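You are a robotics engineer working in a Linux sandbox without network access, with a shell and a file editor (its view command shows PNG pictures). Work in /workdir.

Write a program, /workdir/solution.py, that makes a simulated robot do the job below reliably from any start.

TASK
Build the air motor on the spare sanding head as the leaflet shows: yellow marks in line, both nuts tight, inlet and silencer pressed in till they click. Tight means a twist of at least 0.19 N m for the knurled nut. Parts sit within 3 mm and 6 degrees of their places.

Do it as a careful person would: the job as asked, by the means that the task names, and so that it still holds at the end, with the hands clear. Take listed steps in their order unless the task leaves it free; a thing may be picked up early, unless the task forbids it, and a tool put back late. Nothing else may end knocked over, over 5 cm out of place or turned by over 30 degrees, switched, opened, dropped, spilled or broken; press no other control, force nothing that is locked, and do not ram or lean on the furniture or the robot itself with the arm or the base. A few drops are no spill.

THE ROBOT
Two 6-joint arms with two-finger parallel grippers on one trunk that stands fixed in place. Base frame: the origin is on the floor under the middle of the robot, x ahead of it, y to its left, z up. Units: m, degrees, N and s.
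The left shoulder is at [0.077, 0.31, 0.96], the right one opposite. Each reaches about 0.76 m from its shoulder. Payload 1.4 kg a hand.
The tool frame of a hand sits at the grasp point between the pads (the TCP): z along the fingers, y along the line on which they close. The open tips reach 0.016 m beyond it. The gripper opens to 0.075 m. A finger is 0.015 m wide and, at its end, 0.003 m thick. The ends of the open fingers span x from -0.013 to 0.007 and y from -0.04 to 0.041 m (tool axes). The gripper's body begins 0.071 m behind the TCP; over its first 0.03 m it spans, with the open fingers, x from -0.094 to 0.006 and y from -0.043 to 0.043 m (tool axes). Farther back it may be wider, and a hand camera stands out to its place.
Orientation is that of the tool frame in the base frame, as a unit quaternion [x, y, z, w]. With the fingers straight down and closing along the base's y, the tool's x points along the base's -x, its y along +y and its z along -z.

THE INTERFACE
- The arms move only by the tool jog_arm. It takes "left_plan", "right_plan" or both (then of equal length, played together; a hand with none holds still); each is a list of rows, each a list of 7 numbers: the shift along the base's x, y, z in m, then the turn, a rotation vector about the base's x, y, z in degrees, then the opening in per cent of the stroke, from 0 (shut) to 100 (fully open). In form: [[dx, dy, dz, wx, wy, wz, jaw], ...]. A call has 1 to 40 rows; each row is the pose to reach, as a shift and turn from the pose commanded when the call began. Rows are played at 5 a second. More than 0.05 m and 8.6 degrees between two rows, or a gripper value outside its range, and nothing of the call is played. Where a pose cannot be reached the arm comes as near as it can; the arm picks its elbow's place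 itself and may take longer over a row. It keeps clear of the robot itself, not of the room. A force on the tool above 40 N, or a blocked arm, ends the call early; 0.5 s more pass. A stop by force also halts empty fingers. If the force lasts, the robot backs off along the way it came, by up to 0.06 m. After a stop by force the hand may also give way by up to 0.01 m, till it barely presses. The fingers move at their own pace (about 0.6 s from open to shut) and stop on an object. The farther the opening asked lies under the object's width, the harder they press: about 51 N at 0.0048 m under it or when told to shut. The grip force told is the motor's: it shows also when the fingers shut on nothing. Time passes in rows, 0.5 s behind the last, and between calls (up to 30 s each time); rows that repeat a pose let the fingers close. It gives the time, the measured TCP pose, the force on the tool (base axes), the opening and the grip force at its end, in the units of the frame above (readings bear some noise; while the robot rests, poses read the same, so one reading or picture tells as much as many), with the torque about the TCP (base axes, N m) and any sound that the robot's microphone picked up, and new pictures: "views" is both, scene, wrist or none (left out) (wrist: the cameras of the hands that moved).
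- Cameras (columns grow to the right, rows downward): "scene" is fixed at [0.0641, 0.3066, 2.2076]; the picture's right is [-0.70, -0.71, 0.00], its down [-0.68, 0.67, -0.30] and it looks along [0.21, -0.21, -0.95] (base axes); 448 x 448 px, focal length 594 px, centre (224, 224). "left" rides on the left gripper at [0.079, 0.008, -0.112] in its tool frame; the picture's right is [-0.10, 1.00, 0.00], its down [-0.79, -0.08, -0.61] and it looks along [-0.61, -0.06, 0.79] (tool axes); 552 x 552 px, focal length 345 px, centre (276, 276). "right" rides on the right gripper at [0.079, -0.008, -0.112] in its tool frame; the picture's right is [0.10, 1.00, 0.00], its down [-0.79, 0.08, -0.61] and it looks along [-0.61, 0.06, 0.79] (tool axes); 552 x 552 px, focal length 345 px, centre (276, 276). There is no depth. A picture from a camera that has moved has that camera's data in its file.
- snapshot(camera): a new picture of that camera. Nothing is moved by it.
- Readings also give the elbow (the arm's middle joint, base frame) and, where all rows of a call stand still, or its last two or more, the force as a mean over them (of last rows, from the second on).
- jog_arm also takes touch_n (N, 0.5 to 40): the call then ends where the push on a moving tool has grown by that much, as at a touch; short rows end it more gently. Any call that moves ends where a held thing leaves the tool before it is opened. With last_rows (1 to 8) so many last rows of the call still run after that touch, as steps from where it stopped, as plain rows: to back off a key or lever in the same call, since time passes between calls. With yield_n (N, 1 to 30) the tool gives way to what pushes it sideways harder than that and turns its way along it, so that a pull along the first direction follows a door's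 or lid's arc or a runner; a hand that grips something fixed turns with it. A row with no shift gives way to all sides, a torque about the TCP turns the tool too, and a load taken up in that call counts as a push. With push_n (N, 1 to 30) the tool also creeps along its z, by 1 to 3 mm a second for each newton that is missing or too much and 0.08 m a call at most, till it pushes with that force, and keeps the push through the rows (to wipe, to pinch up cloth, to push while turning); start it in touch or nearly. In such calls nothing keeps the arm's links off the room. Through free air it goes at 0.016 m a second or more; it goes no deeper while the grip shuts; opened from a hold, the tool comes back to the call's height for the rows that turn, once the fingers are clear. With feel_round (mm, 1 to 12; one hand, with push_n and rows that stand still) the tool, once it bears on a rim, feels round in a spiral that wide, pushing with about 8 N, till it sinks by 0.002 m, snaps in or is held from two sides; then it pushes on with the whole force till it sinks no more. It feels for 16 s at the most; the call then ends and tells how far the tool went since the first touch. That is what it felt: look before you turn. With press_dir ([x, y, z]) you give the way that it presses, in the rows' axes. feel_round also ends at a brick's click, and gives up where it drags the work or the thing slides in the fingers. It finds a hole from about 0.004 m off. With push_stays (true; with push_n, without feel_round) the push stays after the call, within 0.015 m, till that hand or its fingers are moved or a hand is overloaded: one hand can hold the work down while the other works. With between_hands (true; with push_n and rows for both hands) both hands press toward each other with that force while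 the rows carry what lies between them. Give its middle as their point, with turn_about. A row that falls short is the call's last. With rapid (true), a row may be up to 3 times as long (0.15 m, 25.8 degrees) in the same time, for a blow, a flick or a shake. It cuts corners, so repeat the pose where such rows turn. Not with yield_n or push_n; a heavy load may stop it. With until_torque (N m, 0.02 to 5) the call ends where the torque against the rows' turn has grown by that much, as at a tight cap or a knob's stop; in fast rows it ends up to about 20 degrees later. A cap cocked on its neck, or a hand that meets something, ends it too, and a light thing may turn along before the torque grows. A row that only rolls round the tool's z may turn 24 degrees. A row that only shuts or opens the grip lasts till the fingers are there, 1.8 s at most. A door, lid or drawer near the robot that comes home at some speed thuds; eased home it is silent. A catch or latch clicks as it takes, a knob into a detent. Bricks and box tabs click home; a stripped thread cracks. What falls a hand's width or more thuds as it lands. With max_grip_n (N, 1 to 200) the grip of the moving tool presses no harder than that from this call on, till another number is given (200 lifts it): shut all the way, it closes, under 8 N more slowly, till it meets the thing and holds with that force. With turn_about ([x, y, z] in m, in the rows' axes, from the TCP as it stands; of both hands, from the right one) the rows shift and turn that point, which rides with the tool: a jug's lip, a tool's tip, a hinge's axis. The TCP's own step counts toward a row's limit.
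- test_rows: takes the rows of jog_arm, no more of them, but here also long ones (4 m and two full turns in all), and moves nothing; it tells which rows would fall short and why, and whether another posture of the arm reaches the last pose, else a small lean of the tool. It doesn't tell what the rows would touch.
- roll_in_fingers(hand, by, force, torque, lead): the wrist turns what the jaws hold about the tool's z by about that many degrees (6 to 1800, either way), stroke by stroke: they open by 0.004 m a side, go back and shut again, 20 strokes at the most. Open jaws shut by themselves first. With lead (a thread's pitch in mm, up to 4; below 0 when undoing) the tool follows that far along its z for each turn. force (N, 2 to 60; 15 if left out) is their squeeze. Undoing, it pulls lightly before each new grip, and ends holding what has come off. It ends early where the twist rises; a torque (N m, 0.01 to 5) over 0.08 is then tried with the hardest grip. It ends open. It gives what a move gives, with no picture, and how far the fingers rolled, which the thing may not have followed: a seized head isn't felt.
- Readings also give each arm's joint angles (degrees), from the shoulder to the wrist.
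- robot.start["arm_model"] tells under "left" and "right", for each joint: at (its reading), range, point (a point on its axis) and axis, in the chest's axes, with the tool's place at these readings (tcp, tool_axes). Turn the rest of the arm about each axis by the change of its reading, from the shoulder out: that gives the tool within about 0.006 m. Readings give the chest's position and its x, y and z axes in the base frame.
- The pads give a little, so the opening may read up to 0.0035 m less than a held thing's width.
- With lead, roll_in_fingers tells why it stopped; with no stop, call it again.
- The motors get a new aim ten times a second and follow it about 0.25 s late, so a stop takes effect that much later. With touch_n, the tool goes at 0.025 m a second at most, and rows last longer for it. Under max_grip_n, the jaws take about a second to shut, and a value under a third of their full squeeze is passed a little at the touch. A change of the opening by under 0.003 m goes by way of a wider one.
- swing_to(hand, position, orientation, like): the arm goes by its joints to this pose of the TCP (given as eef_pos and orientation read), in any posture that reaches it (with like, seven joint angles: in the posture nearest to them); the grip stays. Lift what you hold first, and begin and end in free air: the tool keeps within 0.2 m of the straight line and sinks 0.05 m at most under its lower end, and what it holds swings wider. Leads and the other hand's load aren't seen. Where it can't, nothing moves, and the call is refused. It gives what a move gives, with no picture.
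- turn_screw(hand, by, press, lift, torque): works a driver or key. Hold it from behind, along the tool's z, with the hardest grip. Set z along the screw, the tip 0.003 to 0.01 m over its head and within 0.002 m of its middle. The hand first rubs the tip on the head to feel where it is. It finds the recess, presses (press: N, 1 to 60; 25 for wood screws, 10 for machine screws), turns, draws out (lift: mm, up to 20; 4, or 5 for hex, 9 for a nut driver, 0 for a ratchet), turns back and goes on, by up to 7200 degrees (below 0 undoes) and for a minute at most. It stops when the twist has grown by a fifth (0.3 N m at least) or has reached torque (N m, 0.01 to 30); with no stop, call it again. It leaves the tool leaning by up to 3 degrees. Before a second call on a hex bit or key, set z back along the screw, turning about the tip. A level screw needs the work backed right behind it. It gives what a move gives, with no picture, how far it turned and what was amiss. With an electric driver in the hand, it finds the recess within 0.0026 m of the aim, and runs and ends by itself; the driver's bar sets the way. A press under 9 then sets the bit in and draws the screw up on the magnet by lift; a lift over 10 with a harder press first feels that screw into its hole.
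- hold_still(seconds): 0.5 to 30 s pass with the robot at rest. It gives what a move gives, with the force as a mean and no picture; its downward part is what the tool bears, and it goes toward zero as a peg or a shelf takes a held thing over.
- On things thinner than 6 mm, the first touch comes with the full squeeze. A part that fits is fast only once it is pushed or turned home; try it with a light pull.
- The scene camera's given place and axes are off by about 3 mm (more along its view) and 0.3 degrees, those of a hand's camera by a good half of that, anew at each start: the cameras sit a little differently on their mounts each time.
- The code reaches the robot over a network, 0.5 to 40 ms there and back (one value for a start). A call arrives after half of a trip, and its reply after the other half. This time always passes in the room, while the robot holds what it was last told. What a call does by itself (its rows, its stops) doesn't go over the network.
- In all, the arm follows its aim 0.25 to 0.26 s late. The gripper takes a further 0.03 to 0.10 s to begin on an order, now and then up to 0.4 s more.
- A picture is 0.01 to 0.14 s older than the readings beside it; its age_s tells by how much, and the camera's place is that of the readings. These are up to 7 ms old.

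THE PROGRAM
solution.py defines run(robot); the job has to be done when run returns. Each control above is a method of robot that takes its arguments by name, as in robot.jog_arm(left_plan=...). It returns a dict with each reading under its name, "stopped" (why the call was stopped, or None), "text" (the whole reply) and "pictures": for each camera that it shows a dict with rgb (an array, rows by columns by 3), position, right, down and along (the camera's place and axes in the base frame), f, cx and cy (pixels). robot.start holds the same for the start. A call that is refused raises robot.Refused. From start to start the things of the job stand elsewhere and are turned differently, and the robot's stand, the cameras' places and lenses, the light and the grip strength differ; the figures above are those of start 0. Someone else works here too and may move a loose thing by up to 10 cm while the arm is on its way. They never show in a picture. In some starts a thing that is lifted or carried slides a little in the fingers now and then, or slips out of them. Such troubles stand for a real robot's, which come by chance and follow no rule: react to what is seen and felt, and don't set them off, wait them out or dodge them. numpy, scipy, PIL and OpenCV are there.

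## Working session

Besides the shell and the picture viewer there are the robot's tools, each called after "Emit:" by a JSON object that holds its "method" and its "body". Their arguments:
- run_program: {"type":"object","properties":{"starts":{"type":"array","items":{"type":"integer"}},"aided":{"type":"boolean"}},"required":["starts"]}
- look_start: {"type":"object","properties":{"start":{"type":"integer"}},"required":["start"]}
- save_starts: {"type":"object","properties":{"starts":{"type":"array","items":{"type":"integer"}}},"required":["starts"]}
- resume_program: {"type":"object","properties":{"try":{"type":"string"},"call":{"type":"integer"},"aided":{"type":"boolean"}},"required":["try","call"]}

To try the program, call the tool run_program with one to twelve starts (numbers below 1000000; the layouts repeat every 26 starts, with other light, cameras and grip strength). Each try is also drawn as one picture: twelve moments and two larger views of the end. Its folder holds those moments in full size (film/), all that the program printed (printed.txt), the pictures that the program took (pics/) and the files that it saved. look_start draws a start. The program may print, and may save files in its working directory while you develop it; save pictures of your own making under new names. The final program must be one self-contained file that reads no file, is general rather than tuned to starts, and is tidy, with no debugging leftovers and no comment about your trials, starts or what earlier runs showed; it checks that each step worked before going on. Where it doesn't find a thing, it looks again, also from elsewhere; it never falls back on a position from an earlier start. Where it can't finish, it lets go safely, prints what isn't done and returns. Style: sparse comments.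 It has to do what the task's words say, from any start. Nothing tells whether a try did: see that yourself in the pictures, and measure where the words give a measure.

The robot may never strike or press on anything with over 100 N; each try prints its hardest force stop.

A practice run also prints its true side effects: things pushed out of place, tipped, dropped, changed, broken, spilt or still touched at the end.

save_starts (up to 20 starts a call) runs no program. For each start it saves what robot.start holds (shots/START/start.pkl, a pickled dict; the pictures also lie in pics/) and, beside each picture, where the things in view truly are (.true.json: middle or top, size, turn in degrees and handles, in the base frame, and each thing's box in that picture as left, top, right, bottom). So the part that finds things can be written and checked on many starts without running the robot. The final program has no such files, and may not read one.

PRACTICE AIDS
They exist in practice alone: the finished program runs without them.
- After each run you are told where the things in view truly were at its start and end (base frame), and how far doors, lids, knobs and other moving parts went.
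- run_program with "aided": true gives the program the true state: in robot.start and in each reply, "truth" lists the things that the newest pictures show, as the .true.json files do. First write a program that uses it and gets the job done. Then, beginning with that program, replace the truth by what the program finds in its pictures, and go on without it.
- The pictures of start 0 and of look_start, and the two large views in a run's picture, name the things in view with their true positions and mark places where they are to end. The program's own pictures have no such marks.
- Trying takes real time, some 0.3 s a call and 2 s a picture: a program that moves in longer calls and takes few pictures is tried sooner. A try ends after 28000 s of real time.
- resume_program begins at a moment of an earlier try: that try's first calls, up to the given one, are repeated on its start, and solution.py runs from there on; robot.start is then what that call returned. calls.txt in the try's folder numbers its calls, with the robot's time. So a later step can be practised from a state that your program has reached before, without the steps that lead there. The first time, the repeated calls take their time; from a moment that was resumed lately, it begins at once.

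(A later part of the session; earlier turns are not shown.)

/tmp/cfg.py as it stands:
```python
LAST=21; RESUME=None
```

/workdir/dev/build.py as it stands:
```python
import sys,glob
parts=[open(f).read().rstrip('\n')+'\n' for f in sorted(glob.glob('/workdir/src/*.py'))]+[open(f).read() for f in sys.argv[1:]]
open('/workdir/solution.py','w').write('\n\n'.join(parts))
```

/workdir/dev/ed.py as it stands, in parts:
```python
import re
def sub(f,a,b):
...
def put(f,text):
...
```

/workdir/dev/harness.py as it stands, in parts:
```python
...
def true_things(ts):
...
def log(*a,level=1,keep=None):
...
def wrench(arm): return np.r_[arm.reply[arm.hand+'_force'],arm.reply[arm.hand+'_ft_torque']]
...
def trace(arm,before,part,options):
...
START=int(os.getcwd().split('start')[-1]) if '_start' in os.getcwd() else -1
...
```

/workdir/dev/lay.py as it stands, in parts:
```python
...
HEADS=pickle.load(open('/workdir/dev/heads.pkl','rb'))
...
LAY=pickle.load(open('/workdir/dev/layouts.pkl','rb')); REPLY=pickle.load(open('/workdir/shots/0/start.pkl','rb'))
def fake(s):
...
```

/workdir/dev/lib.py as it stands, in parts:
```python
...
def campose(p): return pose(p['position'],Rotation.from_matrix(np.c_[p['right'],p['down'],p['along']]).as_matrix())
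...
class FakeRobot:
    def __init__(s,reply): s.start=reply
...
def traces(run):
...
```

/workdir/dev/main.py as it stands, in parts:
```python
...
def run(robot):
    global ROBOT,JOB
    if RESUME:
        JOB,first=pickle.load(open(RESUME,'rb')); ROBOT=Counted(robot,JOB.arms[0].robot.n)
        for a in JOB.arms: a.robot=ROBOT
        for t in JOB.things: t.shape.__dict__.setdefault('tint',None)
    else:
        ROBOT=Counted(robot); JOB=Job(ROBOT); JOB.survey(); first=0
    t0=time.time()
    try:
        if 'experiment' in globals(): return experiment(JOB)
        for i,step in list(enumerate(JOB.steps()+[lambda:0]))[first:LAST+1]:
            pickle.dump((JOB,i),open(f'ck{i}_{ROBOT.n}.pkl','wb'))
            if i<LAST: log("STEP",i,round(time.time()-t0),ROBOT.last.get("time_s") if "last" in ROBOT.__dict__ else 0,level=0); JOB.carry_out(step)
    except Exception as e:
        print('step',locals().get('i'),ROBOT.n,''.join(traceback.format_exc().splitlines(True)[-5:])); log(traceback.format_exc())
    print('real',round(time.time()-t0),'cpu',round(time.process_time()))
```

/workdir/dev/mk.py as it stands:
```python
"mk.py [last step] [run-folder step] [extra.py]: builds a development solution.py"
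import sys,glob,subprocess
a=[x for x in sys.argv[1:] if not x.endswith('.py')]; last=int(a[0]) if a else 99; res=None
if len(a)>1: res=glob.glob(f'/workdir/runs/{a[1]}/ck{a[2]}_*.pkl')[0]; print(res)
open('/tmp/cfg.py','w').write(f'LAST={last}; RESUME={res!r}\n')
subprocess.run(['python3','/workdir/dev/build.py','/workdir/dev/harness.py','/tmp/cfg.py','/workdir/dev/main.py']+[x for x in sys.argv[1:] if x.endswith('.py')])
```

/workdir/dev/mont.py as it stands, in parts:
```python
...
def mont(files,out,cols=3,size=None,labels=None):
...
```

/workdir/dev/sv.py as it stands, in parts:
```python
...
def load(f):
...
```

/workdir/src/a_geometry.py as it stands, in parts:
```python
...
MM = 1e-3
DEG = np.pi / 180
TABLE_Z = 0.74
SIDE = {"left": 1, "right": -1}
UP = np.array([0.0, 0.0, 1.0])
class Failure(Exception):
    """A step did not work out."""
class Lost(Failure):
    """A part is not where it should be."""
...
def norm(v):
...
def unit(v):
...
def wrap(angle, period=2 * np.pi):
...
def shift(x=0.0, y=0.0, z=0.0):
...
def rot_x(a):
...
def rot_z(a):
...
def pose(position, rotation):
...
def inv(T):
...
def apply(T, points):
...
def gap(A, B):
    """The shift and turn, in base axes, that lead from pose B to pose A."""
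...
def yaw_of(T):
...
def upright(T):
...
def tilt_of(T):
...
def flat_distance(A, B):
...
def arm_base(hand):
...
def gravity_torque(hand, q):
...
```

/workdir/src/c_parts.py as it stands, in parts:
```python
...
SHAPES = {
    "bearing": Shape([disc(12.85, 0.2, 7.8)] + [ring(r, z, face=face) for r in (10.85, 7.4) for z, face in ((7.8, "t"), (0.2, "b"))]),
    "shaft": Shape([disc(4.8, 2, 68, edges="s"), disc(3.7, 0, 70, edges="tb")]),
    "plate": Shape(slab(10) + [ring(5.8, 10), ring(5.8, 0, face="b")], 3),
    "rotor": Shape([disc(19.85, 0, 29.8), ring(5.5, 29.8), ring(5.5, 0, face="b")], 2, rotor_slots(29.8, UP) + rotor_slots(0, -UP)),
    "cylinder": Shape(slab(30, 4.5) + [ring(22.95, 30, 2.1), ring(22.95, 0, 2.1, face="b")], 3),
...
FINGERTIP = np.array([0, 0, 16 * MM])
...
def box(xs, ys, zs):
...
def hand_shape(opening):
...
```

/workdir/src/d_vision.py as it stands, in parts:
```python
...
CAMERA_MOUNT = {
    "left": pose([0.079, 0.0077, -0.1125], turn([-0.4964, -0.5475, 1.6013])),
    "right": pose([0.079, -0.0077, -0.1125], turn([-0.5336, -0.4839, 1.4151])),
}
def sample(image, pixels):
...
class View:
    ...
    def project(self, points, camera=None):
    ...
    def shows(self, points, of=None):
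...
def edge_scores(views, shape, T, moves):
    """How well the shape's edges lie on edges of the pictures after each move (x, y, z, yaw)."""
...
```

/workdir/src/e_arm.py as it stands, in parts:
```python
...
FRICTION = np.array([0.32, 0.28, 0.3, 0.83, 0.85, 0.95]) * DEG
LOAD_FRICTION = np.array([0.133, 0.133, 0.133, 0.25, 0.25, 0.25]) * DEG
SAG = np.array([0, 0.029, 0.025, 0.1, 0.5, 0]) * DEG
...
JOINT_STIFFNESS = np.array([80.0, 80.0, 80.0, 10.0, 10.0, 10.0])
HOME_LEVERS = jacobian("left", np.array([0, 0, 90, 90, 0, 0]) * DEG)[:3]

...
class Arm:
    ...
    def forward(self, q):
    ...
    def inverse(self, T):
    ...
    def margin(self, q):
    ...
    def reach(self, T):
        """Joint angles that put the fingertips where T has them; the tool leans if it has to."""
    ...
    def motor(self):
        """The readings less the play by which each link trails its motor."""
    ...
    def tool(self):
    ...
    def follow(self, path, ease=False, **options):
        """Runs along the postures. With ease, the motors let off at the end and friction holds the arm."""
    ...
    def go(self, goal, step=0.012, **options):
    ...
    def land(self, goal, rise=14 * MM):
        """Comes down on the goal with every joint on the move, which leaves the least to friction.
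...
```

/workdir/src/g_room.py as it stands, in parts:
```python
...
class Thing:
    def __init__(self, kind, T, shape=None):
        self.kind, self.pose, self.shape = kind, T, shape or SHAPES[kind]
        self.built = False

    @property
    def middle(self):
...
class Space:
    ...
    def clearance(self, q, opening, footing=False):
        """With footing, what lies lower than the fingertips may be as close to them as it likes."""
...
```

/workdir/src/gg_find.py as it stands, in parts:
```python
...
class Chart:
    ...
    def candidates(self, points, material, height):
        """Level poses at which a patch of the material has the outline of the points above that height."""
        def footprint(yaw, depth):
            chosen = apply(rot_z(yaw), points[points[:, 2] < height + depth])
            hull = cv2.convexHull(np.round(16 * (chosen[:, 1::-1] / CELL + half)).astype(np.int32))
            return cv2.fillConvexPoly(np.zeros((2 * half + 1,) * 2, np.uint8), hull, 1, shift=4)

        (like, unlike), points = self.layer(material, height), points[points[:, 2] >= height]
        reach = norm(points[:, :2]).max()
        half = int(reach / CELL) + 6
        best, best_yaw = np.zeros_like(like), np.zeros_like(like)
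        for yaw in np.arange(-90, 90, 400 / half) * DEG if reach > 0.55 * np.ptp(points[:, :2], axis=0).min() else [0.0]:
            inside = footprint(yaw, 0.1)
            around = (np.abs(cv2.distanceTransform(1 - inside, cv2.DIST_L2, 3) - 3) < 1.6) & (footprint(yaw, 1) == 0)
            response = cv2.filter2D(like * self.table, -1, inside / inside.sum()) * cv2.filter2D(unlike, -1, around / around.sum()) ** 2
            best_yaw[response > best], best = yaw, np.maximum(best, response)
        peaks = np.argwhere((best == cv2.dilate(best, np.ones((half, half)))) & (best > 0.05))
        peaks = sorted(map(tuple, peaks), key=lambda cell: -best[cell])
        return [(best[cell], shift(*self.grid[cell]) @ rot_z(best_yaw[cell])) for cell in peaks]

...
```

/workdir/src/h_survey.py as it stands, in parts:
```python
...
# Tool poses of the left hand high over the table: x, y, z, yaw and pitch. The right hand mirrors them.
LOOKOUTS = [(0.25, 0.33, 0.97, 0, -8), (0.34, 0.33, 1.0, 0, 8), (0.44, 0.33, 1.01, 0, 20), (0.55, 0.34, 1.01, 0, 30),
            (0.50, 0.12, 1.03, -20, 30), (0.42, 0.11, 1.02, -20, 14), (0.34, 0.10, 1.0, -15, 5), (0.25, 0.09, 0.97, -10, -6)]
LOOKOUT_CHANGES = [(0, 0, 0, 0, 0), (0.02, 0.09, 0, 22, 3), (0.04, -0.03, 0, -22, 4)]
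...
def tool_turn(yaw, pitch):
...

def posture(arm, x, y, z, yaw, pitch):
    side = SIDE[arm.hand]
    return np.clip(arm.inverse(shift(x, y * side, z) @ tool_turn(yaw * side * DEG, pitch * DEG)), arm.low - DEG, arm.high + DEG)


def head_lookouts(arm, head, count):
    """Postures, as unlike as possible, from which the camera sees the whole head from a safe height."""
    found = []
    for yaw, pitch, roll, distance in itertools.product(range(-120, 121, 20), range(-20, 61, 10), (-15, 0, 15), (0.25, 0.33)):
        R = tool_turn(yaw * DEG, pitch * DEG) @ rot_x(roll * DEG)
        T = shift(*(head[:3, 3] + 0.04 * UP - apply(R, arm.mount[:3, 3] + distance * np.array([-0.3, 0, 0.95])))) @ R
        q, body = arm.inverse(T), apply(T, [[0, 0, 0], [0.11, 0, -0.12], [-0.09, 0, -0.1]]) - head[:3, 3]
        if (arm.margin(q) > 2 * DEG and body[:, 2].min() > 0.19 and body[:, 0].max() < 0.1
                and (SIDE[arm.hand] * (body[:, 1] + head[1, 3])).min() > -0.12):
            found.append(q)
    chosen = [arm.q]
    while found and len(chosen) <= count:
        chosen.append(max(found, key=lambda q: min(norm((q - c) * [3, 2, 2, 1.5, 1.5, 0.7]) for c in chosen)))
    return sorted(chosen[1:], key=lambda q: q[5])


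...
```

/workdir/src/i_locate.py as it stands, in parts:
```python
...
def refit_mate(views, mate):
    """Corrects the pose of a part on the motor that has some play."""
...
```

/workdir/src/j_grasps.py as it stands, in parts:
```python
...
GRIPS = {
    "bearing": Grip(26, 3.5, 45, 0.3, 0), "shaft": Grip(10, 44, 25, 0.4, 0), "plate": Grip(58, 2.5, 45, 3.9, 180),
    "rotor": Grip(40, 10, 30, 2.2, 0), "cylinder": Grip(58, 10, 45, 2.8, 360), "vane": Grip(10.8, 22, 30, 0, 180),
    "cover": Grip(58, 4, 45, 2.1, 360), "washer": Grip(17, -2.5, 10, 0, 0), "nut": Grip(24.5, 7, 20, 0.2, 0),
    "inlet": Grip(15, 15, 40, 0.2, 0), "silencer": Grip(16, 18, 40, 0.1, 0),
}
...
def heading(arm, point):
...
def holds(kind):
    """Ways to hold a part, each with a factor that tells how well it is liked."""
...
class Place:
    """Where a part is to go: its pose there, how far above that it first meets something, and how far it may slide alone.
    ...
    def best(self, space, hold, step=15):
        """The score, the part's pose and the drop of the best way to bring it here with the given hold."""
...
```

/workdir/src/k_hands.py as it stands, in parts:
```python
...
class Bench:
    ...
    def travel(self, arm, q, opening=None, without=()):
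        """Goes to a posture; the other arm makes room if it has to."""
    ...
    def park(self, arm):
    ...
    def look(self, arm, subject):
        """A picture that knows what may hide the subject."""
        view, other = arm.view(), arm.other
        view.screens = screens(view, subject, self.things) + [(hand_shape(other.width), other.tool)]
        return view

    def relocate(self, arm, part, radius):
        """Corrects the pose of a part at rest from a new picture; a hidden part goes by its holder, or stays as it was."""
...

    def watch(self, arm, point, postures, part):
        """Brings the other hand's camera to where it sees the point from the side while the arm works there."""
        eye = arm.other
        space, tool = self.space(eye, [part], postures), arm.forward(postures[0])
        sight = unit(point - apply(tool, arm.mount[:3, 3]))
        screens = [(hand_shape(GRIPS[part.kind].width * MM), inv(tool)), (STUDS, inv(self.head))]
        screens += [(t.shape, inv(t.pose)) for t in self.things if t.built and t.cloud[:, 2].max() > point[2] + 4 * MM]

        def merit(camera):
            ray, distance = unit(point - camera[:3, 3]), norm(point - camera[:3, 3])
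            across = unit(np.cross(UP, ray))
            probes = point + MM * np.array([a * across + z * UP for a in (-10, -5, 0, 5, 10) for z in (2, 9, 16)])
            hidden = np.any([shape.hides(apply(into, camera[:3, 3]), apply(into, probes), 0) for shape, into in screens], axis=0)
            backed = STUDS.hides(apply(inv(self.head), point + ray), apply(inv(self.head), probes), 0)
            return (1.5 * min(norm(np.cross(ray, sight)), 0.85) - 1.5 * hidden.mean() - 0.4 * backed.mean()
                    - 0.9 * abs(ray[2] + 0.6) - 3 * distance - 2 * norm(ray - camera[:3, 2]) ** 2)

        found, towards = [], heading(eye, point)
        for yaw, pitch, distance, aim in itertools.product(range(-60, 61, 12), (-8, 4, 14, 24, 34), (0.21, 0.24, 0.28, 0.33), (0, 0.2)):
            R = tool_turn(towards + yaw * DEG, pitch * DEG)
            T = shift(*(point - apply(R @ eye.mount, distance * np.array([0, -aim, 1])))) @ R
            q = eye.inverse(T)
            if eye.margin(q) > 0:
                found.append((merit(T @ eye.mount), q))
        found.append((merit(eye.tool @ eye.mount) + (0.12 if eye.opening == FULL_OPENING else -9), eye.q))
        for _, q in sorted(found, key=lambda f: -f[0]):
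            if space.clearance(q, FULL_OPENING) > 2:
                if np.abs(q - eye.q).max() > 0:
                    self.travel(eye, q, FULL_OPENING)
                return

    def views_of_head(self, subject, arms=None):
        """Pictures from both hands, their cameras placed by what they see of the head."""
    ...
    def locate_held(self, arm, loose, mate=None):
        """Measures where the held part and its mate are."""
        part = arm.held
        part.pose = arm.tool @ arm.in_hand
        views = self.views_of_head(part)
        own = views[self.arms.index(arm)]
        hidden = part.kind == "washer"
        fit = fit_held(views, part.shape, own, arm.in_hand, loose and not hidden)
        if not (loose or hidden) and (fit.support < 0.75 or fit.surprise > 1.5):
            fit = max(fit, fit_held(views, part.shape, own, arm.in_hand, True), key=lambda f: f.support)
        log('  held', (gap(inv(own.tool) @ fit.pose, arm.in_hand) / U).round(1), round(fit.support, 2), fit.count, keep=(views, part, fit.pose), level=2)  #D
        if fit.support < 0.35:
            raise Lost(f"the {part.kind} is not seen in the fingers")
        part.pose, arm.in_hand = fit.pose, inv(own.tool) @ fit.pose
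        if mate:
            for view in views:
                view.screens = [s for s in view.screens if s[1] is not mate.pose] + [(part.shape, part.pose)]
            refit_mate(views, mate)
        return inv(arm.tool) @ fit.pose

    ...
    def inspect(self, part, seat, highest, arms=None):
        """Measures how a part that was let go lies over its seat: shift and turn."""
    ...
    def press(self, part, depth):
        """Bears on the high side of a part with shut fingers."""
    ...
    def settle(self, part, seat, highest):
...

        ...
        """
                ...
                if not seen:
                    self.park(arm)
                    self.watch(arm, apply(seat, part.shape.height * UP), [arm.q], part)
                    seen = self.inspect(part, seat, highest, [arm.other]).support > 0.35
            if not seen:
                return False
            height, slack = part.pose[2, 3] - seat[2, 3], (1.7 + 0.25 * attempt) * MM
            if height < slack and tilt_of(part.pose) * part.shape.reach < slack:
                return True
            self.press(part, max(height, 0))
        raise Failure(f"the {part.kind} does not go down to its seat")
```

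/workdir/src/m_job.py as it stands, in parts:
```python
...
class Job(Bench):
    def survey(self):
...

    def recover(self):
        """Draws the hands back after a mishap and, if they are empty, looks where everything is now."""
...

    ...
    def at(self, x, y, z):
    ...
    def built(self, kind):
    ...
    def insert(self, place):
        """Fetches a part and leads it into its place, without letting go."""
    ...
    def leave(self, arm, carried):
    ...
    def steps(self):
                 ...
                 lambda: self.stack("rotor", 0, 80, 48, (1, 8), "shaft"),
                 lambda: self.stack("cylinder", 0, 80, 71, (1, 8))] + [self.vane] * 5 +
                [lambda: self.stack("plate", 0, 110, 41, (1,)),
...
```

View /workdir/view/a.png

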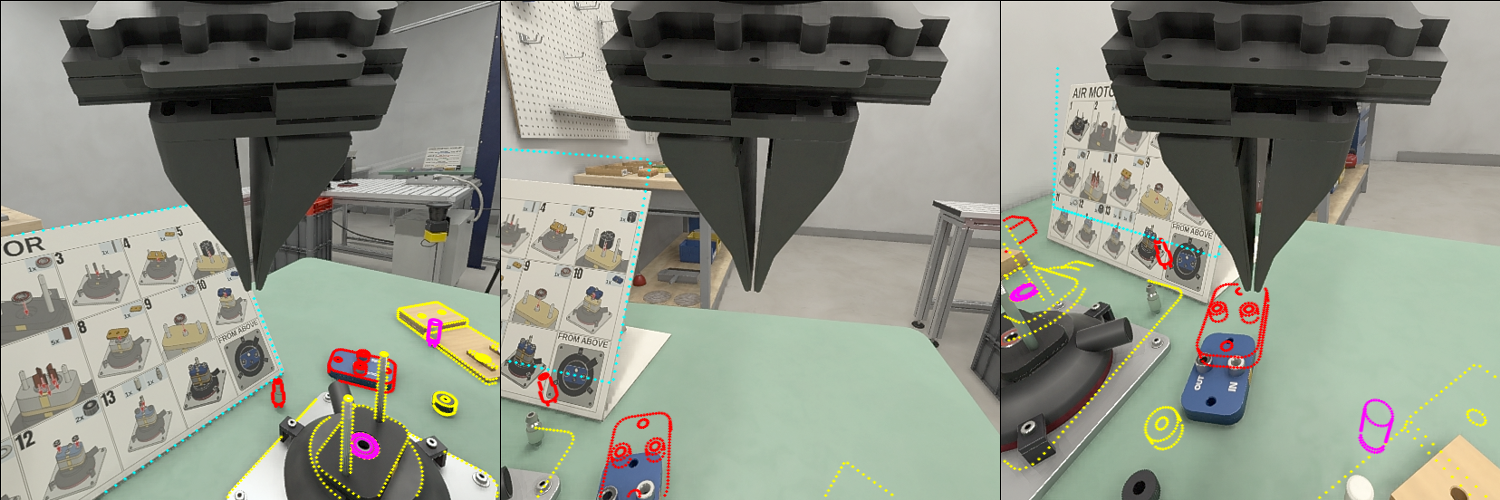

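```bash
cd /workdir/dev; ls ../runs/032_start54/pics | sed -n '60,66p'; sed -n '120,130p' ../runs/032_start54/calls.txt | cut -c1-120; cat > t1.py <<'E'
from lib import *
views,head,truth,things=pickle.load(open('/workdir/runs/032_start54/survey204.pkl','rb'))
R=traces('032_start54')
for k in (10,11,12,27,43):
    v=views[k]; r=min((r for r in R if r['h']=='right' and r['n']<205),key=lambda r:norm(r['r']-v.motor))
    print(k,r['n'],(v.motor/DEG).round(1),(r['c'][-1]/DEG).round(1),(v.arm.offset/DEG).round(1),r['w'][:3],[l for l in r['reply']['text'].split('\n') if not l.startswith(('left_','right_','chest','time'))])
E
python3 t1.py
```

```text
066_right.png
069_right.json
069_right.png
071_right.json
071_right.png
073_right.json
073_right.png
120 183.2 s jog_arm
121 183.2 s snapshot
122 184.7 s jog_arm
123 184.7 s snapshot
124 186.2 s jog_arm
125 186.2 s snapshot
126 187.8 s jog_arm
127 187.8 s snapshot
128 189.9 s jog_arm
129 189.9 s snapshot
130 191.2 s jog_arm
10 124 [-4.7 23.4 70.2 72.4  2.2  3.3] [-4.  24.  69.7 71.1  2.9  2.2] [-0.4  0.2 -1.4 -5.   0.1  1.1] [-5.4 -0.1 -2.8] ["right joints allow a turn about the tool's z of: [120.0, -120.0]"]
11 126 [-4.7 44.3 38.4 74.   3.1  3.1] [-5.3 45.7 37.8 72.8  3.8  2.4] [-0.4  0.2 -1.4 -5.   0.1  1.1] [-2.3  1.1 -0.3] ["right joints allow a turn about the tool's z of: [120.0, -120.0]"]
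12 128 [21.3 38.1 44.3 71.   0.2 -1.8] [21.3 36.9 44.1 72.2 -0.9 -2.9] [-0.4  0.2 -1.4 -5.   0.1  1.1] [6.6 2.2 3.1] ["right joints allow a turn about the tool's z of: [120.0, -120.0]"]
27 160 [-12.3  60.4  29.9  82.2  -5.   -9.4] [-12.2  59.4  30.8  81.4  -5.9  -9.9] [-0.4  0.2 -1.4 -5.   0.1  1.1] [ 2.4 -1.2  0.2] ["right joints allow a turn about the tool's z of: [110.0, -130.0]"]
43 194 [-3.6 60.6 30.3 83.3 14.2 20.2] [-4.1 59.8 30.8 82.4 15.5 19.5] [-0.4  0.2 -1.4 -5.   0.1  1.1] [-0.7 -0.2 -1.2] ["right joints allow a turn about the tool's z of: [140.0, -100.0]"]
```

```bash
cd /workdir/dev; cat > t1.py <<'E'
from lib import *
R={r['n']:r for r in traces('032_start54')}
for n in (125,127,129,161,195):
    f=glob.glob(f'/workdir/runs/032_start54/pics/{n:03d}_*.json')
    if not f: print(n,'none'); continue
    p=json.load(open(f[0])); print(n,p.get('age_s'),(gap(campose(p),forward('right',R[n-1]['r'])@CAMERA_MOUNT['right'])/U).round(1),len(R[n-1]['c']),R[n-1]['reply']['time_s']-R[n-3]['reply']['time_s'])
print((R[194]['c']/DEG).round())
# misalignment of each lookout in first surveys
for f in sorted(glob.glob('/workdir/runs/032*/survey*.pkl')):
    if int(f.split('survey')[1][:-4])>140: continue
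    views,head,truth,things=pickle.load(open(f,'rb')); out=[]
    for v in views:
        if v.motor[2]>50*DEG: continue
        v.screens=[]; C=v.camera.copy(); sc=[]
        for a in np.arange(-10,10.1,.5):
            v.camera=C@rot_x(a*DEG); sc.append(sum(edge_scores([v],t.shape,t.pose,np.zeros((1,4)))[0] for t in things if t.kind in('leaflet','head','block','board','cover','plate')))
        out.append(f'{v.arm.hand[0]}{v.motor[2]/DEG:.0f}:{np.argmax(sc)*.5-10:.1f}')
    print(f[23:],*out)
E
python3 t1.py
```

```text
125 0.023 [-101.4  665.7    3.3    2.7    2.7   -8.5] 5 1.5
127 0.021 [-110.6  675.6   15.5    3.8   -0.2   -7.9] 5 1.6000000000000227
129 0.052 [ 23.7 512.9 -23.3   7.   -6.1 -27.6] 8 2.0999999999999943
161 0.044 [-247.6  776.5   79.8    7.3   10.4   33.7] 5 1.5
195 none
[[-2. 31. 60. 73. 11. 21.]
 [-3. 41. 50. 76. 13. 20.]
 [-3. 50. 41. 79. 14. 20.]
 [-4. 60. 31. 82. 16. 20.]
 [-4. 60. 31. 82. 16. 20.]]
52/survey68.pkl l42:0.5 r44:4.0
54/survey136.pkl r38:-5.5 r44:0.0 r44:0.0
54/survey68.pkl l40:0.0 l44:0.0 l37:0.0 r42:0.0 r49:0.0
57/survey106.pkl
57/survey68.pkl l35:0.0
59/survey68.pkl
60/survey68.pkl
61/survey68.pkl r45:0.0
62/survey68.pkl r47:0.0
63/survey68.pkl l40:0.5
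64/survey68.pkl l46:0.0 l49:0.0
65/survey103.pkl
65/survey137.pkl
65/survey68.pkl
67/survey68.pkl l41:0.0 l39:0.0
71/survey68.pkl r49:0.0
```

```bash
cd /workdir/dev; cat > t1.py <<'E'
from lib import *
rows=[]
for f in sorted(glob.glob('/workdir/runs/03[12]*/trace.pkl')):
    run=f.split('/')[-2]
    for r in traces(run):
        if r['by']!='follow' or r['reply']['stopped'] or 'out of reach' in r['reply']['text'] or r['force'].any(): continue
        h=r['h']; q=r['r']+r['off']; g=gravity_torque(h,q); band=FRICTION+LOAD_FRICTION*np.abs(g)
        s=(r['c'][-1]+SAG*g-r['r'])/band
        T=forward(h,r['c'][-1]); rows.append((r['c'][-1][2]/DEG,np.abs(s[1:4]).max(),run[-2:],r['n'],h[0],(r['c'][-1]/DEG).round(),((r['r']-r['c'][-1])/DEG).round(1),round(norm(T[:3,3]-arm_base(h)),2),round(T[2,3],2),r['w'][:3]))
for a in range(20,80,5):
    x=[r[1] for r in rows if a<=r[0]<a+5]; print(a,len(x),sum(v>1.9 for v in x))
for r in sorted((r for r in rows if r[0]<65 and r[1]>1.9),key=lambda r:r[0])[:30]: print(*r[2:])
E
python3 t1.py
```

```text
20 0 0
25 8 4
30 89 30
35 78 25
40 91 19
45 249 41
50 300 19
55 590 60
60 435 13
65 517 11
70 513 21
75 432 17
61 371 l [-21.  46.  29.  75. -12. -15.] [-0.1  0.7  2.8 -1.6 -0.8 -0.8] 0.52 1.04 [ 2.8  0.  -0.2]
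61 373 l [-28.  44.  30.  86.  -5. -11.] [-0.2  0.   3.6 -2.  -0.8 -1.1] 0.47 1.04 [ 1.5 -0.4  0. ]
27 743 r [35. 66. 30. 60.  1.  8.] [-0.1  1.4 -5.3  1.9 -0.6 -0.7] 0.58 0.87 [-4.2 -3.2 -0.8]
67 520 r [-4. 56. 30. 77. 14. 16.] [ 0.1 -1.9  2.3 -1.3 -1.1  0.9] 0.51 0.95 [-3.7  0.9 -0.5]
64 818 l [-61.  69.  31.  84.  47. 115.] [ 0.  -0.5 -2.3  2.1  1.6 -0.2] 0.54 0.86 [-0.3  0.5  3.9]
64 813 l [-60.  70.  31.  84.  45. 115.] [ 0.1 -1.1 -3.3  1.9  2.  -0.4] 0.54 0.84 [ 0.1 -1.2  4.9]
64 803 l [-56.  72.  31.  84.  32. 115.] [ 0.  -5.1 -1.1  0.1  5.2 -0.6] 0.54 0.81 [-1.8  1.5 13. ]
54 802 r [-4. 60. 31. 82. 16. 20.] [ 0.3 -0.9  3.  -1.1 -1.1  0.6] 0.49 0.91 [4.  0.7 1. ]
54 1059 r [-4. 60. 31. 82. 16. 20.] [ 0.3  2.8 -4.2  2.2 -0.8  0.7] 0.49 0.91 [0.8 0.1 0.1]
54 1242 r [-4. 60. 31. 82. 16. 20.] [ 0.6 -0.6  2.5 -0.7 -1.   0.6] 0.49 0.91 [1.7 0.  0.8]
54 804 r [21. 53. 31. 84. 12. 16.] [ 0.   1.4  2.1 -1.2  0.5  0.6] 0.48 0.96 [ 0.4  0.3 -2.1]
54 1244 r [21. 53. 31. 84. 12. 16.] [-0.2  3.1 -2.6  0.4  0.8  0.6] 0.48 0.96 [3.3 1.5 0.2]
54 806 r [27. 52. 31. 86.  4. 13.] [ 0.3  0.8  3.2 -1.9  1.4  0.8] 0.47 0.97 [ 1.3  0.4 -1.3]
57 321 l [-54.  57.  31.  67.  28.  50.] [-0.3  1.5 -4.3  2.1  0.2  0.5] 0.56 0.95 [ 2.2 -3.3  1.7]
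67 524 r [28. 48. 31. 86.  2.  8.] [-0.2  0.4  2.9 -1.7  0.9  0.9] 0.47 1.0 [-0.4 -0.2 -2.4]
62 463 r [24. 77. 31. 75.  1. 88.] [-0.3  1.8 -2.6  0.9  0.2  0.3] 0.55 0.76 [ 5.6  2.1 -1.2]
54 196 r [21. 53. 33. 83. 12. 16.] [ 0.   2.8 -2.6  1.   0.7  0.9] 0.48 0.95 [2.8 1.3 0.2]
54 660 r [21. 53. 33. 84. 12. 16.] [-0.   3.3 -4.1  1.7  0.8  1. ] 0.47 0.95 [5.8 1.6 1.5]
54 1061 r [21. 53. 33. 82. 12. 16.] [ 0.2 -0.3 -2.2  0.1  0.8  0.5] 0.48 0.95 [-0.9 -0.9  0.5]
61 490 r [22. 46. 33. 70. 11. 20.] [ 0.  -1.9  2.1 -1.5  1.   1. ] 0.53 1.02 [-6.4 -2.  -2.9]
54 944 l [-39.  59.  33.  69.   2.   2.] [ 0.   2.3 -1.8  1.1  0.2  0.3] 0.53 0.9 [ 1.4 -1.  -0.7]
54 1127 l [-39.  59.  33.  69.   2.   2.] [ 0.   1.6 -1.9  0.8 -0.2  0.5] 0.53 0.9 [ 2.1 -1.3  0.2]
54 1511 l [-39.  59.  33.  69.   2.   2.] [ 0.3 -0.9  2.7 -1.9 -0.2  0.1] 0.53 0.9 [-2.9  2.4 -1.6]
50 616 r [ 43.  58.  34.  64. -21. -38.] [-0.3 -1.1  3.4 -0.9  0.7 -0.6] 0.56 0.92 [3.3 3.  1.1]
61 492 r [29. 41. 34. 86.  4. 16.] [-0.2  2.5 -2.3  0.7  1.   0.8] 0.46 1.04 [ 1.1 -0.6 -2.8]
40 64 r [37. 52. 34. 75.  1. 64.] [-0.5 -1.9  2.  -1.6  1.  -1. ] 0.53 0.96 [-4.8 -5.5 -2.9]
62 457 r [24. 75. 34. 73.  1. 89.] [-0.3  0.7 -2.2  0.6  0.2  0.2] 0.55 0.76 [ 2.2  1.7 -1.2]
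59 584 l [  5.  48.  34.  68. -19. -22.] [-0.4 -1.6  2.1 -1.6  0.8 -0.6] 0.53 1.0 [-7.1  0.3 -2.7]
59 686 l [  5.  48.  34.  68. -19. -22.] [-0.4 -1.7  2.1 -1.4  1.  -0.5] 0.53 1.0 [-3.2 -0.9 -2. ]
59 586 l [-21.  42.  35.  70. -15. -17.] [-0.4  0.3  4.  -2.7 -0.5 -0.5] 0.53 1.05 [ 2.6 -0.9 -0.3]
```

```bash
cd /workdir/dev; cat >> lay.py <<'E'
def topview(J,extra=(),k=700,pts=()):
    im=np.full((int(.75*k),int(1.3*k),3),255,'u1'); f=lambda P:np.int32(np.c_[(.65-P[:,1])*k,(.9-P[:,0])*k])
    for t,col in [(t,(90,90,90)) for t in J.things]+[(t,(0,0,255)) for t in extra]:
        cv2.polylines(im,[cv2.convexHull(f(t.cloud))],True,col,1); cv2.putText(im,t.kind[:2],tuple(f(t.middle[None])[0].tolist()),0,.35,(200,0,0))
    for a in J.arms:
        for r in (.55,.65): cv2.circle(im,tuple(f(arm_base(a.hand)[None])[0].tolist()),int(r*k),(200,230,200))
    for p in pts: cv2.circle(im,tuple(f(np.array(p)[None])[0].tolist()),2,(0,150,0),-1)
    return im
E
python3 - <<'E'
from lay import *
HEADS[16]=shift(.52,0,TABLE_Z); HEADS[20]=shift(.47,-.1,TABLE_Z); pickle.dump(HEADS,open('heads.pkl','wb'))
for f in glob.glob('/workdir/runs/03[12]*/survey.pkl')+glob.glob('/workdir/runs/03[12]*/survey68.pkl'):
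    s=int(f.split('start')[1].split('/')[0])%26; t=pickle.load(open(f,'rb'))[2]
    if len(t)>=21: LAY[s]=t
pickle.dump(LAY,open('layouts.pkl','wb')); print({s:len(LAY[s]) for s in LAY if len(LAY[s])!=22})
mont([topview(fake(s),k=480) for s in (14,22,21,25,4,16)],'/workdir/view/a.png',3,labels=['14','22','21','25','4','16'])
E
```

```text
{2: 21, 4: 21, 9: 18, 14: 16, 18: 21, 22: 16}
```

View /workdir/view/a.png

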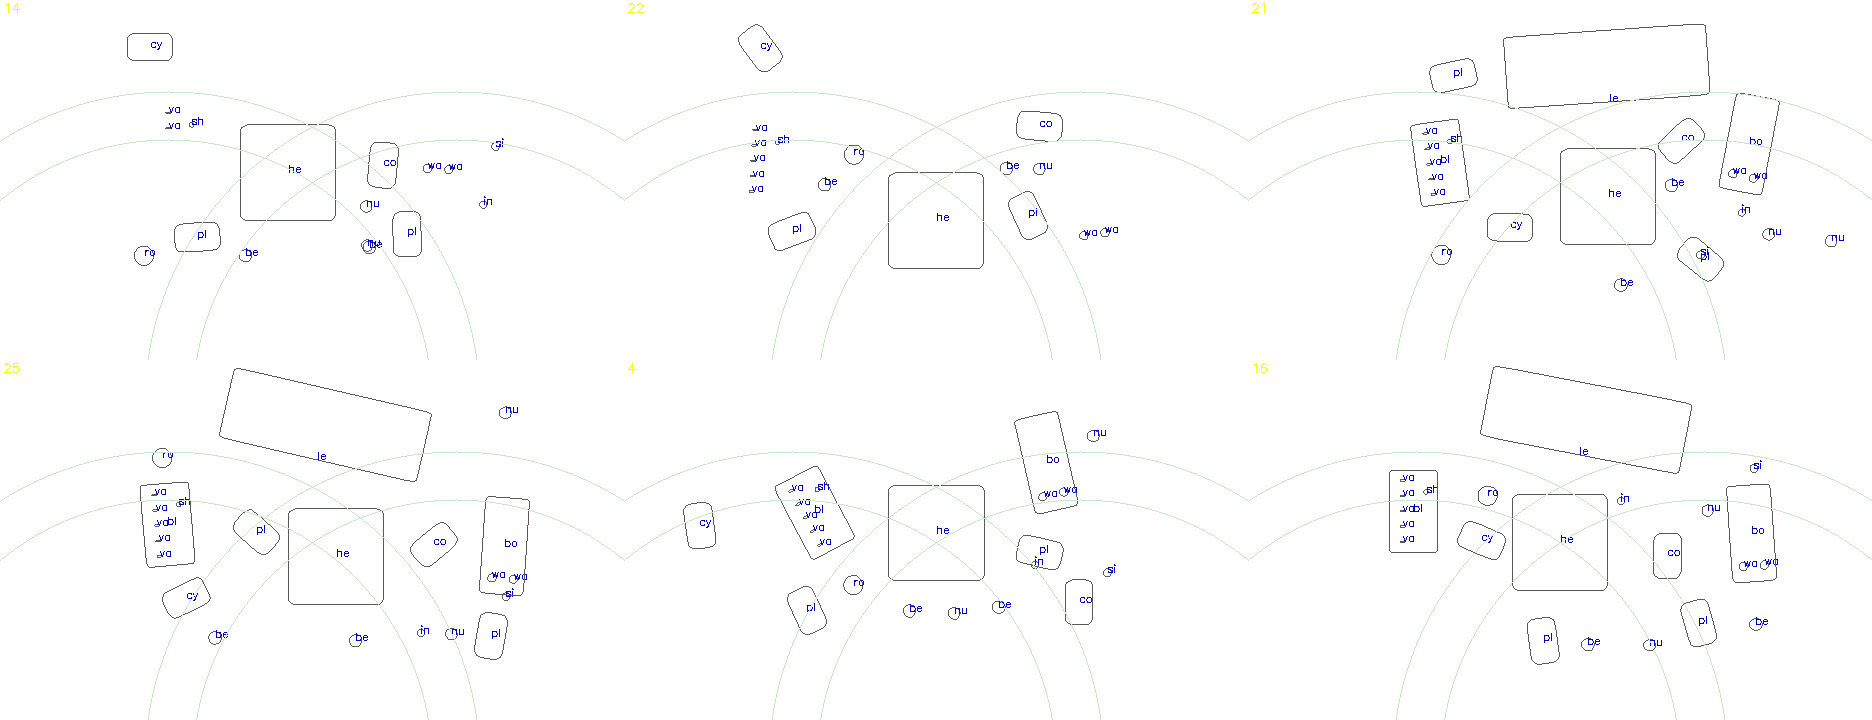

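```bash
cd /workdir/dev; cat > e2.py <<'E'
from ed import *
# lookouts
put('h','''
def posture(arm, x, y, z, yaw, pitch):
    """The joint angles for such a pose, drawn back as far as keeps the elbow bent."""
    side = SIDE[arm.hand]
    postures = (arm.inverse(shift(x - back, y * side, z) @ tool_turn(yaw * side * DEG, pitch * DEG)) for back in np.arange(0, 0.3, 5 * MM))
    return np.clip(next(q for q in postures if q[2] > STEADY_ELBOW), arm.low - DEG, arm.high + DEG)
''')
sub('h','(0.55, 0.34, 1.01, 0, 30)','(0.56, 0.34, 1.0, 0, 35)')
sub('h','(0.50, 0.12, 1.03, -20, 30)','(0.50, 0.12, 1.03, -20, 33)')
sub('h','if (arm.margin(q) > 2 * DEG and body','if (arm.margin(q) > 2 * DEG and q[2] > STEADY_ELBOW and body')
sub('e','HOME_LEVERS =','# With the elbow straighter than this, the arm does not come quite to rest.\nSTEADY_ELBOW = 53 * DEG\nHOME_LEVERS =')
sub('k','found.append((merit(T @ eye.mount), q))','found.append((merit(T @ eye.mount) - 3 * max(STEADY_ELBOW - q[2], 0), q))')
sub('gg','''            response = cv2.filter2D(like * self.table, -1, inside / inside.sum()) * cv2.filter2D(unlike, -1, around / around.sum()) ** 2
''','''            stray, clean = (cv2.filter2D(layer, -1, around / around.sum()) for layer in (like, unlike))
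            response = cv2.filter2D(like * self.table, -1, inside / inside.sum()) * (1.1 * clean / (stray + clean + 0.15)) ** 2
''')
# rotor reading
sub('k','''    def watch(self, arm, point, postures, part):
        """Brings the other hand's camera to where it sees the point from the side while the arm works there."""''','''    def watch(self, arm, point, postures, part, slope=0.6):
        """Brings the other hand's camera to where it sees the point from the side while the arm works there."""''')
sub('k','abs(ray[2] + 0.6)','abs(ray[2] + slope)')
sub('k','''            view.screens = screens
''','''            view.screens = [(shape, shift(z=-1.2 * MM) @ T) for shape, T in screens]
''')
sub('k','''        for view in views:
            view.screens = [(shape, shift(z=-1.2 * MM) @ T) for shape, T in view.screens]
''','')
sub('k','view.screens = [s for s in view.screens if s[1] is not mate.pose] + [(part.shape, part.pose)]','view.screens = [s for s in view.screens if s[0] is not mate.shape] + [(part.shape, part.pose)]')
sub('k','''            if height < slack and tilt_of(part.pose) * part.shape.reach < slack:
''','''            if height < slack and tilt_of(part.pose) * part.shape.reach < slack:
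                part.pose = shift(z=-height) @ (part.pose if part.kind == "shaft" else upright(part.pose))
''')
put('i','''
def slots_of(rotor):
    return [upright(rotor.pose) @ rot_z(72 * k * DEG) for k in range(5)]
''')
put('i','''
def brown_shares(views, rotor, expected):
    """How brown (0 to 1) the rotor's top is along each slot and between the slots; where it is hardly seen, as expected."""
    turns = [slot @ rot_z(a * DEG) for slot in slots_of(rotor) for a in (-4, 0, 4, 26, 36, 46)]
    points = np.array([apply(T, box(np.arange(12.5, 19), (0,), (29.8,))) for T in turns])
    total, weights = 0.1 * np.column_stack([expected, np.zeros(5)]), 0.1
    for view in views:
        seen = view.shows(points.reshape(-1, 3)).reshape(points.shape[:2])
        tones = sample(view.tones, view.project(points))
        warmth = (2 * np.log(tones[..., 0] / tones[..., 2]) * seen).sum(1) / np.maximum(seen.sum(1), 1)
        if seen.mean() > 0.3:
            brown = np.clip((warmth - np.percentile(warmth[seen.any(1)], 30)) / 0.5, 0, 1) * seen.any(1)
            sight = view.camera[:3, 3] - points.mean((0, 1))
            weight = (0.2 * sight[2] / norm(sight) ** 2) ** 2 * seen.reshape(5, 2, -1).mean(2) ** 2
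            total, weights = total + weight * brown.reshape(5, 2, 3).max(2), weights + weight
    return (total / weights).T
''')
sub('m','''    def recover(self):''','''    def read_rotor(self, arms=None):
        """Measures how the rotor is turned and which slots hold a vane. Returns False if a vane lies on top instead."""
        rotor, vanes = self.built("rotor")[0], self.built("vane")
        views = self.views_of_head(rotor, arms)
        for view in views:
            view.screens = [s for s in view.screens if s[0] is not SHAPES["vane"]]
        refit_mate(views, rotor)
        seats = [slot @ shift(14.8 * MM) for slot in slots_of(rotor)]
        inside, between = brown_shares(views, rotor, [any(flat_distance(seat, v.pose) < 9.2 * MM for v in vanes) for seat in seats])
        log('  rotor', round(yaw_of(rotor.pose) / DEG), inside.round(2), between.round(2), keep=(views, rotor, rotor.pose))  #D
        if between.max() < 0.45:
            self.things = [t for t in self.things if t not in vanes]
            self.things += [Thing("vane", seat, built=True) for seat, brown in zip(seats, inside) if brown > 0.45]
        return between.max() < 0.45

    def recover(self):''')
sub('g','''    def __init__(self, kind, T, shape=None):
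        self.kind, self.pose, self.shape = kind, T, shape or SHAPES[kind]
        self.built = False
''','''    def __init__(self, kind, T, shape=None, built=False):
        self.kind, self.pose, self.shape, self.built = kind, T, shape or SHAPES[kind], built
''')
sub('m','''            self.park(arm)
        if not any(arm.held for arm in self.arms):
''','''            self.park(arm)
        if self.built("cylinder") and len(self.built("plate")) < 2:
            eye = min(self.arms, key=lambda a: a.held is not None)
            self.watch(eye.other, self.at(0, 0, 110)[:3, 3], [eye.other.q], self.built("rotor")[0], 1.0)
            self.read_rotor([eye])
            self.park(eye)
        if not any(arm.held for arm in self.arms):
''')
put('m','''
    def vane(self, count):
        """Puts a vane into a free slot, so that there are so many, and with it turns the rotor on to the next slot."""
        if len(self.built("vane")) >= count:
            return
        rotor = self.built("rotor")[0]
        self.built("shaft")[0].pose = shift(*rotor.pose[:2, 3], self.at(0, 0, 58)[2, 3])
        place, turns = self.vane_place(rotor)
        arm, carried, seat = self.insert(place)
        log('  turn rotor', round(yaw_of(place.pose) / DEG), round(yaw_of(turns[-1]) / DEG))  #D
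        arm.follow([arm.reach(shift(z=16 * MM) @ move @ seat @ inv(carried)) for move in turns])
        for thing in [rotor] + self.built("vane"):
            thing.pose = turns[-1] @ thing.pose
        seat, carried = turns[-1] @ seat, self.locate_held(arm, False)
        if arm.held.pose[2, 3] - seat[2, 3] > place.entry - 2.5 * MM:
            raise Failure("the vane came out of its slot")
        vane = self.leave(arm, carried)
        for _ in range(3):
            fit = self.inspect(vane, seat, place.entry)
            height = (vane.pose[2, 3] - seat[2, 3]) * (fit.count > 30 and fit.support > 0.6)
            if not 2.5 * MM < height < 26 * MM:
                break
            self.press(vane, height)
        vane.pose = seat
        if height > 2.5 * MM or not self.read_rotor():
            self.things.remove(vane)
        if len(self.built("vane")) < count:
            raise Lost("the vane is not in its slot")
''')
sub('m','''    def vane(self, count):''','''    def vane_place(self, rotor):
        """The handiest free slot, across from the vane block, and the moves that then bring the next one there."""
        side = -1 if any(t.kind == "block" and t.pose[1, 3] < self.head[1, 3] for t in self.things) else 1
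        arm = max(self.arms, key=lambda a: (bool(a.held and a.held.kind == "vane"), SIDE[a.hand] == side))
        choice = [inv(arm.in_hand)] if arm.held and arm.held.kind == "vane" else [hold for hold, _ in holds("vane")]
        slots = [s for s in slots_of(rotor) if all(flat_distance(s @ shift(15 * MM), v.pose) > 9 * MM for v in self.built("vane"))]
        slots.sort(key=lambda s: abs(wrap(yaw_of(s) + side * 114 * DEG)))
        space, options = self.space(arm), []
        for slot, end in itertools.product(slots, (166, 150, None)):
            angle = wrap(-side * end * DEG - yaw_of(slot)) if end and len(slots) > 1 else 0.0
            turns = [slot @ rot_z(a) @ inv(slot) for a in np.linspace(0, angle, 2 + int(abs(angle) / (4 * DEG)))]
            play = 3.1 + 2.1 * np.cos(yaw_of(inv(self.head) @ slot))
            place = Place("vane", slot @ shift((14.3 + min(play / 2, 1.3)) * MM), 30, (23, 25), rotor, turns[::-8])
            options.append((min(max(place.best(space, hold)[0] for hold in choice), 0.4), place, turns))
        return max(options, key=lambda option: option[0])[1:]

    def vane(self, count):''')
sub('m',' + [self.vane] * 5 +',' + [functools.partial(self.vane, n + 1) for n in range(5)] +')
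sub('dev/main.py',"for a in JOB.arms: a.robot=ROBOT","for a in JOB.arms: a.robot=ROBOT; a.__dict__.setdefault('berth',0)")
E
python3 e2.py; cat > exp_drag.py <<'E'
def experiment(J):
    part=max((t for t in J.things if t.kind in GRIPS),key=lambda t:min(norm(t.pose[:3,3]-arm_base(a.hand)) for a in J.arms))
    J.things=[t for t in J.things if t.kind!='shaft' or 1]
    arm=min(J.arms,key=lambda a:norm(part.pose[:3,3]-arm_base(a.hand))); space=J.space(arm,[part])
    for F in (3,6,10,14):
        out=unit((part.pose[:3,3]-arm_base(arm.hand))*[1,1,0])
        spots=[apply(part.pose,[x*MM,y*MM,part.shape.height]) for x in((-14,14) if part.shape.reach>.03 else (0,)) for y in ((-32,32) if part.shape.reach>.03 else (0,))]
        spot=min(spots,key=lambda s:s@out-.3*s[1]*SIDE[arm.hand]); move=apply(rot_z(-SIDE[arm.hand]*30*DEG),-out)*.025
        opts=[]
        for p,roll,yaw in itertools.product(range(30,71,5),(-110,-100,-90,90,100,110),range(-20,21,10)):
            R=tool_turn(heading(arm,spot)+yaw*DEG,p*DEG)@rot_z(roll*DEG); c=apply(R,hand_shape(0).corners[hand_shape(0).corners[:,2]>0]); R=shift(*-c[c[:,2]<c[:,2].min()+MM].mean(0))@R
            q=arm.inverse(shift(*spot)@R)
            if arm.margin(q)>0: opts.append((min(space.clearance(q,0,True),1)+min(q[2]/DEG,60)/20-p/100,R,p,roll,q))
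        sc,R,p,roll,q=max(opts,key=lambda o:o[0])
        local=apply(inv(part.pose),spot)
        J.travel(arm,arm.reach(shift(*(spot+.035*UP))@R),MM); J.relocate(arm,part,14*MM); spot=apply(part.pose,local); before=part.pose
        arm.land(shift(*(spot+3*MM*UP))@R,.025); t0=apply(arm.tool@inv(R),np.zeros(3))-spot
        arm.force,arm.force_point=-F*UP,FINGERTIP
        arm.go(shift(*spot)@R); t1=apply(arm.tool@inv(R),np.zeros(3))-spot; v=J.look(arm,part); log('on',keep=([v],part,part.pose))
        arm.go(shift(*(spot+move))@R,.004); t2=apply(arm.tool@inv(R),np.zeros(3))-spot; w=wrench(arm)[:3]
        arm.force=np.zeros(3); arm.go(shift(z=.035)@arm.tool)
        v=J.look(arm,part); tr=[t for t in true_things(ROBOT.last['truth']) if t.kind==part.kind and flat_distance(t.pose,part.pose)<.1]
        print(ROBOT.n,F,p,roll,(q/DEG).round(),'land',(t0/MM).round(),(t1/MM).round(),(t2/MM).round(),(move/MM).round(),w,tr and (tr[0].pose[:3,3].round(3),round(yaw_of(tr[0].pose)/DEG)))
        if tr: part.pose=tr[0].pose
E
python3 mk.py 21 031_start40 0 exp_drag.py; cd ..; python3 - <<'E'
import pickle,sys
sys.path.insert(0,'dev')
from lib import *
for r in ('40','47','51'):
    f=glob.glob(f'/workdir/runs/031_start{r}/ck0_*')[0]; J=pickle.load(open(f,'rb'))[0]
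    part=max((t for t in J.things if t.kind in GRIPS),key=lambda t:min(norm(t.pose[:3,3]-arm_base(a.hand)) for a in J.arms)); print(f,part.kind,part.pose[:3,3],yaw_of(part.pose)/DEG)
E
```

```text
/workdir/runs/031_start40/ck0_68.pkl
/workdir/runs/031_start40/ck0_68.pkl cylinder [0.802 0.337 0.74 ] 180.0
/workdir/runs/031_start47/ck0_68.pkl plate [0.742 0.222 0.74 ] 12.0
/workdir/runs/031_start51/ck0_68.pkl nut [ 0.79  -0.403  0.74 ] 82.0
```

```bash
cd /workdir/dev; python3 - <<'E'
from ed import *
sub('dev/mk.py',"if len(a)>1: res=glob.glob(f'/workdir/runs/{a[1]}/ck{a[2]}_*.pkl')[0]; print(res)","if len(a)>1: res={int(r.split('start')[1]):glob.glob(f'/workdir/runs/{r}/ck{k}_*.pkl')[0] for r,k in zip(a[1::2],a[2::2])}; print(*res.values())")
sub('dev/main.py',"open(RESUME,'rb')","open(RESUME[START] if len(RESUME)>1 else [*RESUME.values()][0],'rb')")
E
python3 mk.py 21 031_start40 0 031_start47 0 031_start51 0 exp_drag.py
```

```text
/workdir/runs/031_start40/ck0_68.pkl /workdir/runs/031_start47/ck0_68.pkl /workdir/runs/031_start51/ck0_68.pkl
```

Emit:
{"method": "resume_program", "body": {"try": "031_start47", "call": 68, "aided": true}}

```text
start 47: the program ran to its end; ended at 130 s after 38 calls; force stops 0; side effects: none; picture: runs/033_start47/film.png
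truly, at the start (base frame, m): ball bearing middle [0.306, -0.127, 0.744], turned -98.0 degrees; ball bearing middle [0.514, -0.232, 0.744], turned 149.0 degrees; motor shaft middle [0.605, 0.229, 0.781], turned -82.0 degrees; end plate middle [0.742, 0.222, 0.745], turned -78.0 degrees; end plate middle [0.36, -0.293, 0.745], turned -129.0 degrees; rotor middle [0.369, 0.247, 0.755], turned 56.0 degrees; motor cylinder middle [0.426, 0.104, 0.755], turned -92.0 degrees; vane middle [0.495, 0.263, 0.761], turned -82.0 degrees; vane middle [0.527, 0.268, 0.761], turned -82.0 degrees; vane middle [0.558, 0.272, 0.761], turned -82.0 degrees; vane middle [0.59, 0.277, 0.761], turned -82.0 degrees; vane middle [0.622, 0.281, 0.761], turned -82.0 degrees; motor cover middle [0.607, -0.253, 0.754], turned 133.0 degrees; washer middle [0.538, -0.36, 0.757], turned -101.0 degrees; washer middle [0.529, -0.403, 0.757], turned -101.0 degrees; knurled nut middle [0.412, -0.435, 0.749], turned -102.0 degrees
truly, at the end (base frame, m): ball bearing middle [0.306, -0.127, 0.744], turned -98.0 degrees; ball bearing middle [0.514, -0.232, 0.744], turned 149.0 degrees; motor shaft middle [0.605, 0.229, 0.781], turned -82.0 degrees; end plate middle [0.738, 0.224, 0.745], turned -75.0 degrees; end plate middle [0.36, -0.293, 0.745], turned -129.0 degrees; rotor middle [0.369, 0.247, 0.755], turned 56.0 degrees; motor cylinder middle [0.426, 0.104, 0.755], turned -92.0 degrees; vane middle [0.622, 0.281, 0.761], turned -82.0 degrees; motor cover middle [0.607, -0.253, 0.754], turned 133.0 degrees; washer middle [0.538, -0.36, 0.757], turned -101.0 degrees; washer middle [0.529, -0.403, 0.757], turned -101.0 degrees; knurled nut middle [0.412, -0.435, 0.749], turned -102.0 degrees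; knurled nut middle [0.398, -0.565, 0.749], turned 107.0 degrees; air inlet middle [0.457, -0.379, 0.762], turned 155.0 degrees; silencer middle [0.369, -0.293, 0.774], turned -19.0 degrees; vane block middle [0.561, 0.25, 0.754], turned -82.0 degrees
76 3 45 -110 [  1.  72.  60.   4. -11.  99.] land [ 3. -1.  7.] [-1. -1.  1.] [-27.  12.  -9.] [-20.  15.   0.] [ 4.4  0.2 -0.2] (array([0.74 , 0.223, 0.74 ]), 14)
84 6 40 -110 [ -1.  71.  60.  10.  -2. 108.] land [2. 2. 6.] [-3.  3.  1.] [-27.  10.  -9.] [-20.  15.   0.] [ 3.4 -0.3  3.5] (array([0.739, 0.224, 0.74 ]), 15)
94 10 45 -110 [  2.  71.  63.   3. -11.  99.] land [ 2. -1.  6.] [-1. -0.  3.] [-25.  11. -10.] [-20.  15.   0.] [ 4.5 -1.   7.1] (array([0.738, 0.224, 0.74 ]), 15)
106 14 45 -100 [  2.  72.  61.   4. -11.  89.] land [ 2. -0.  6.] [ 0. -2.  5.] [-21.  10.  -5.] [-20.  15.   0.] [-0.2  0.9 -0.3] (array([0.738, 0.224, 0.74 ]), 15)
```

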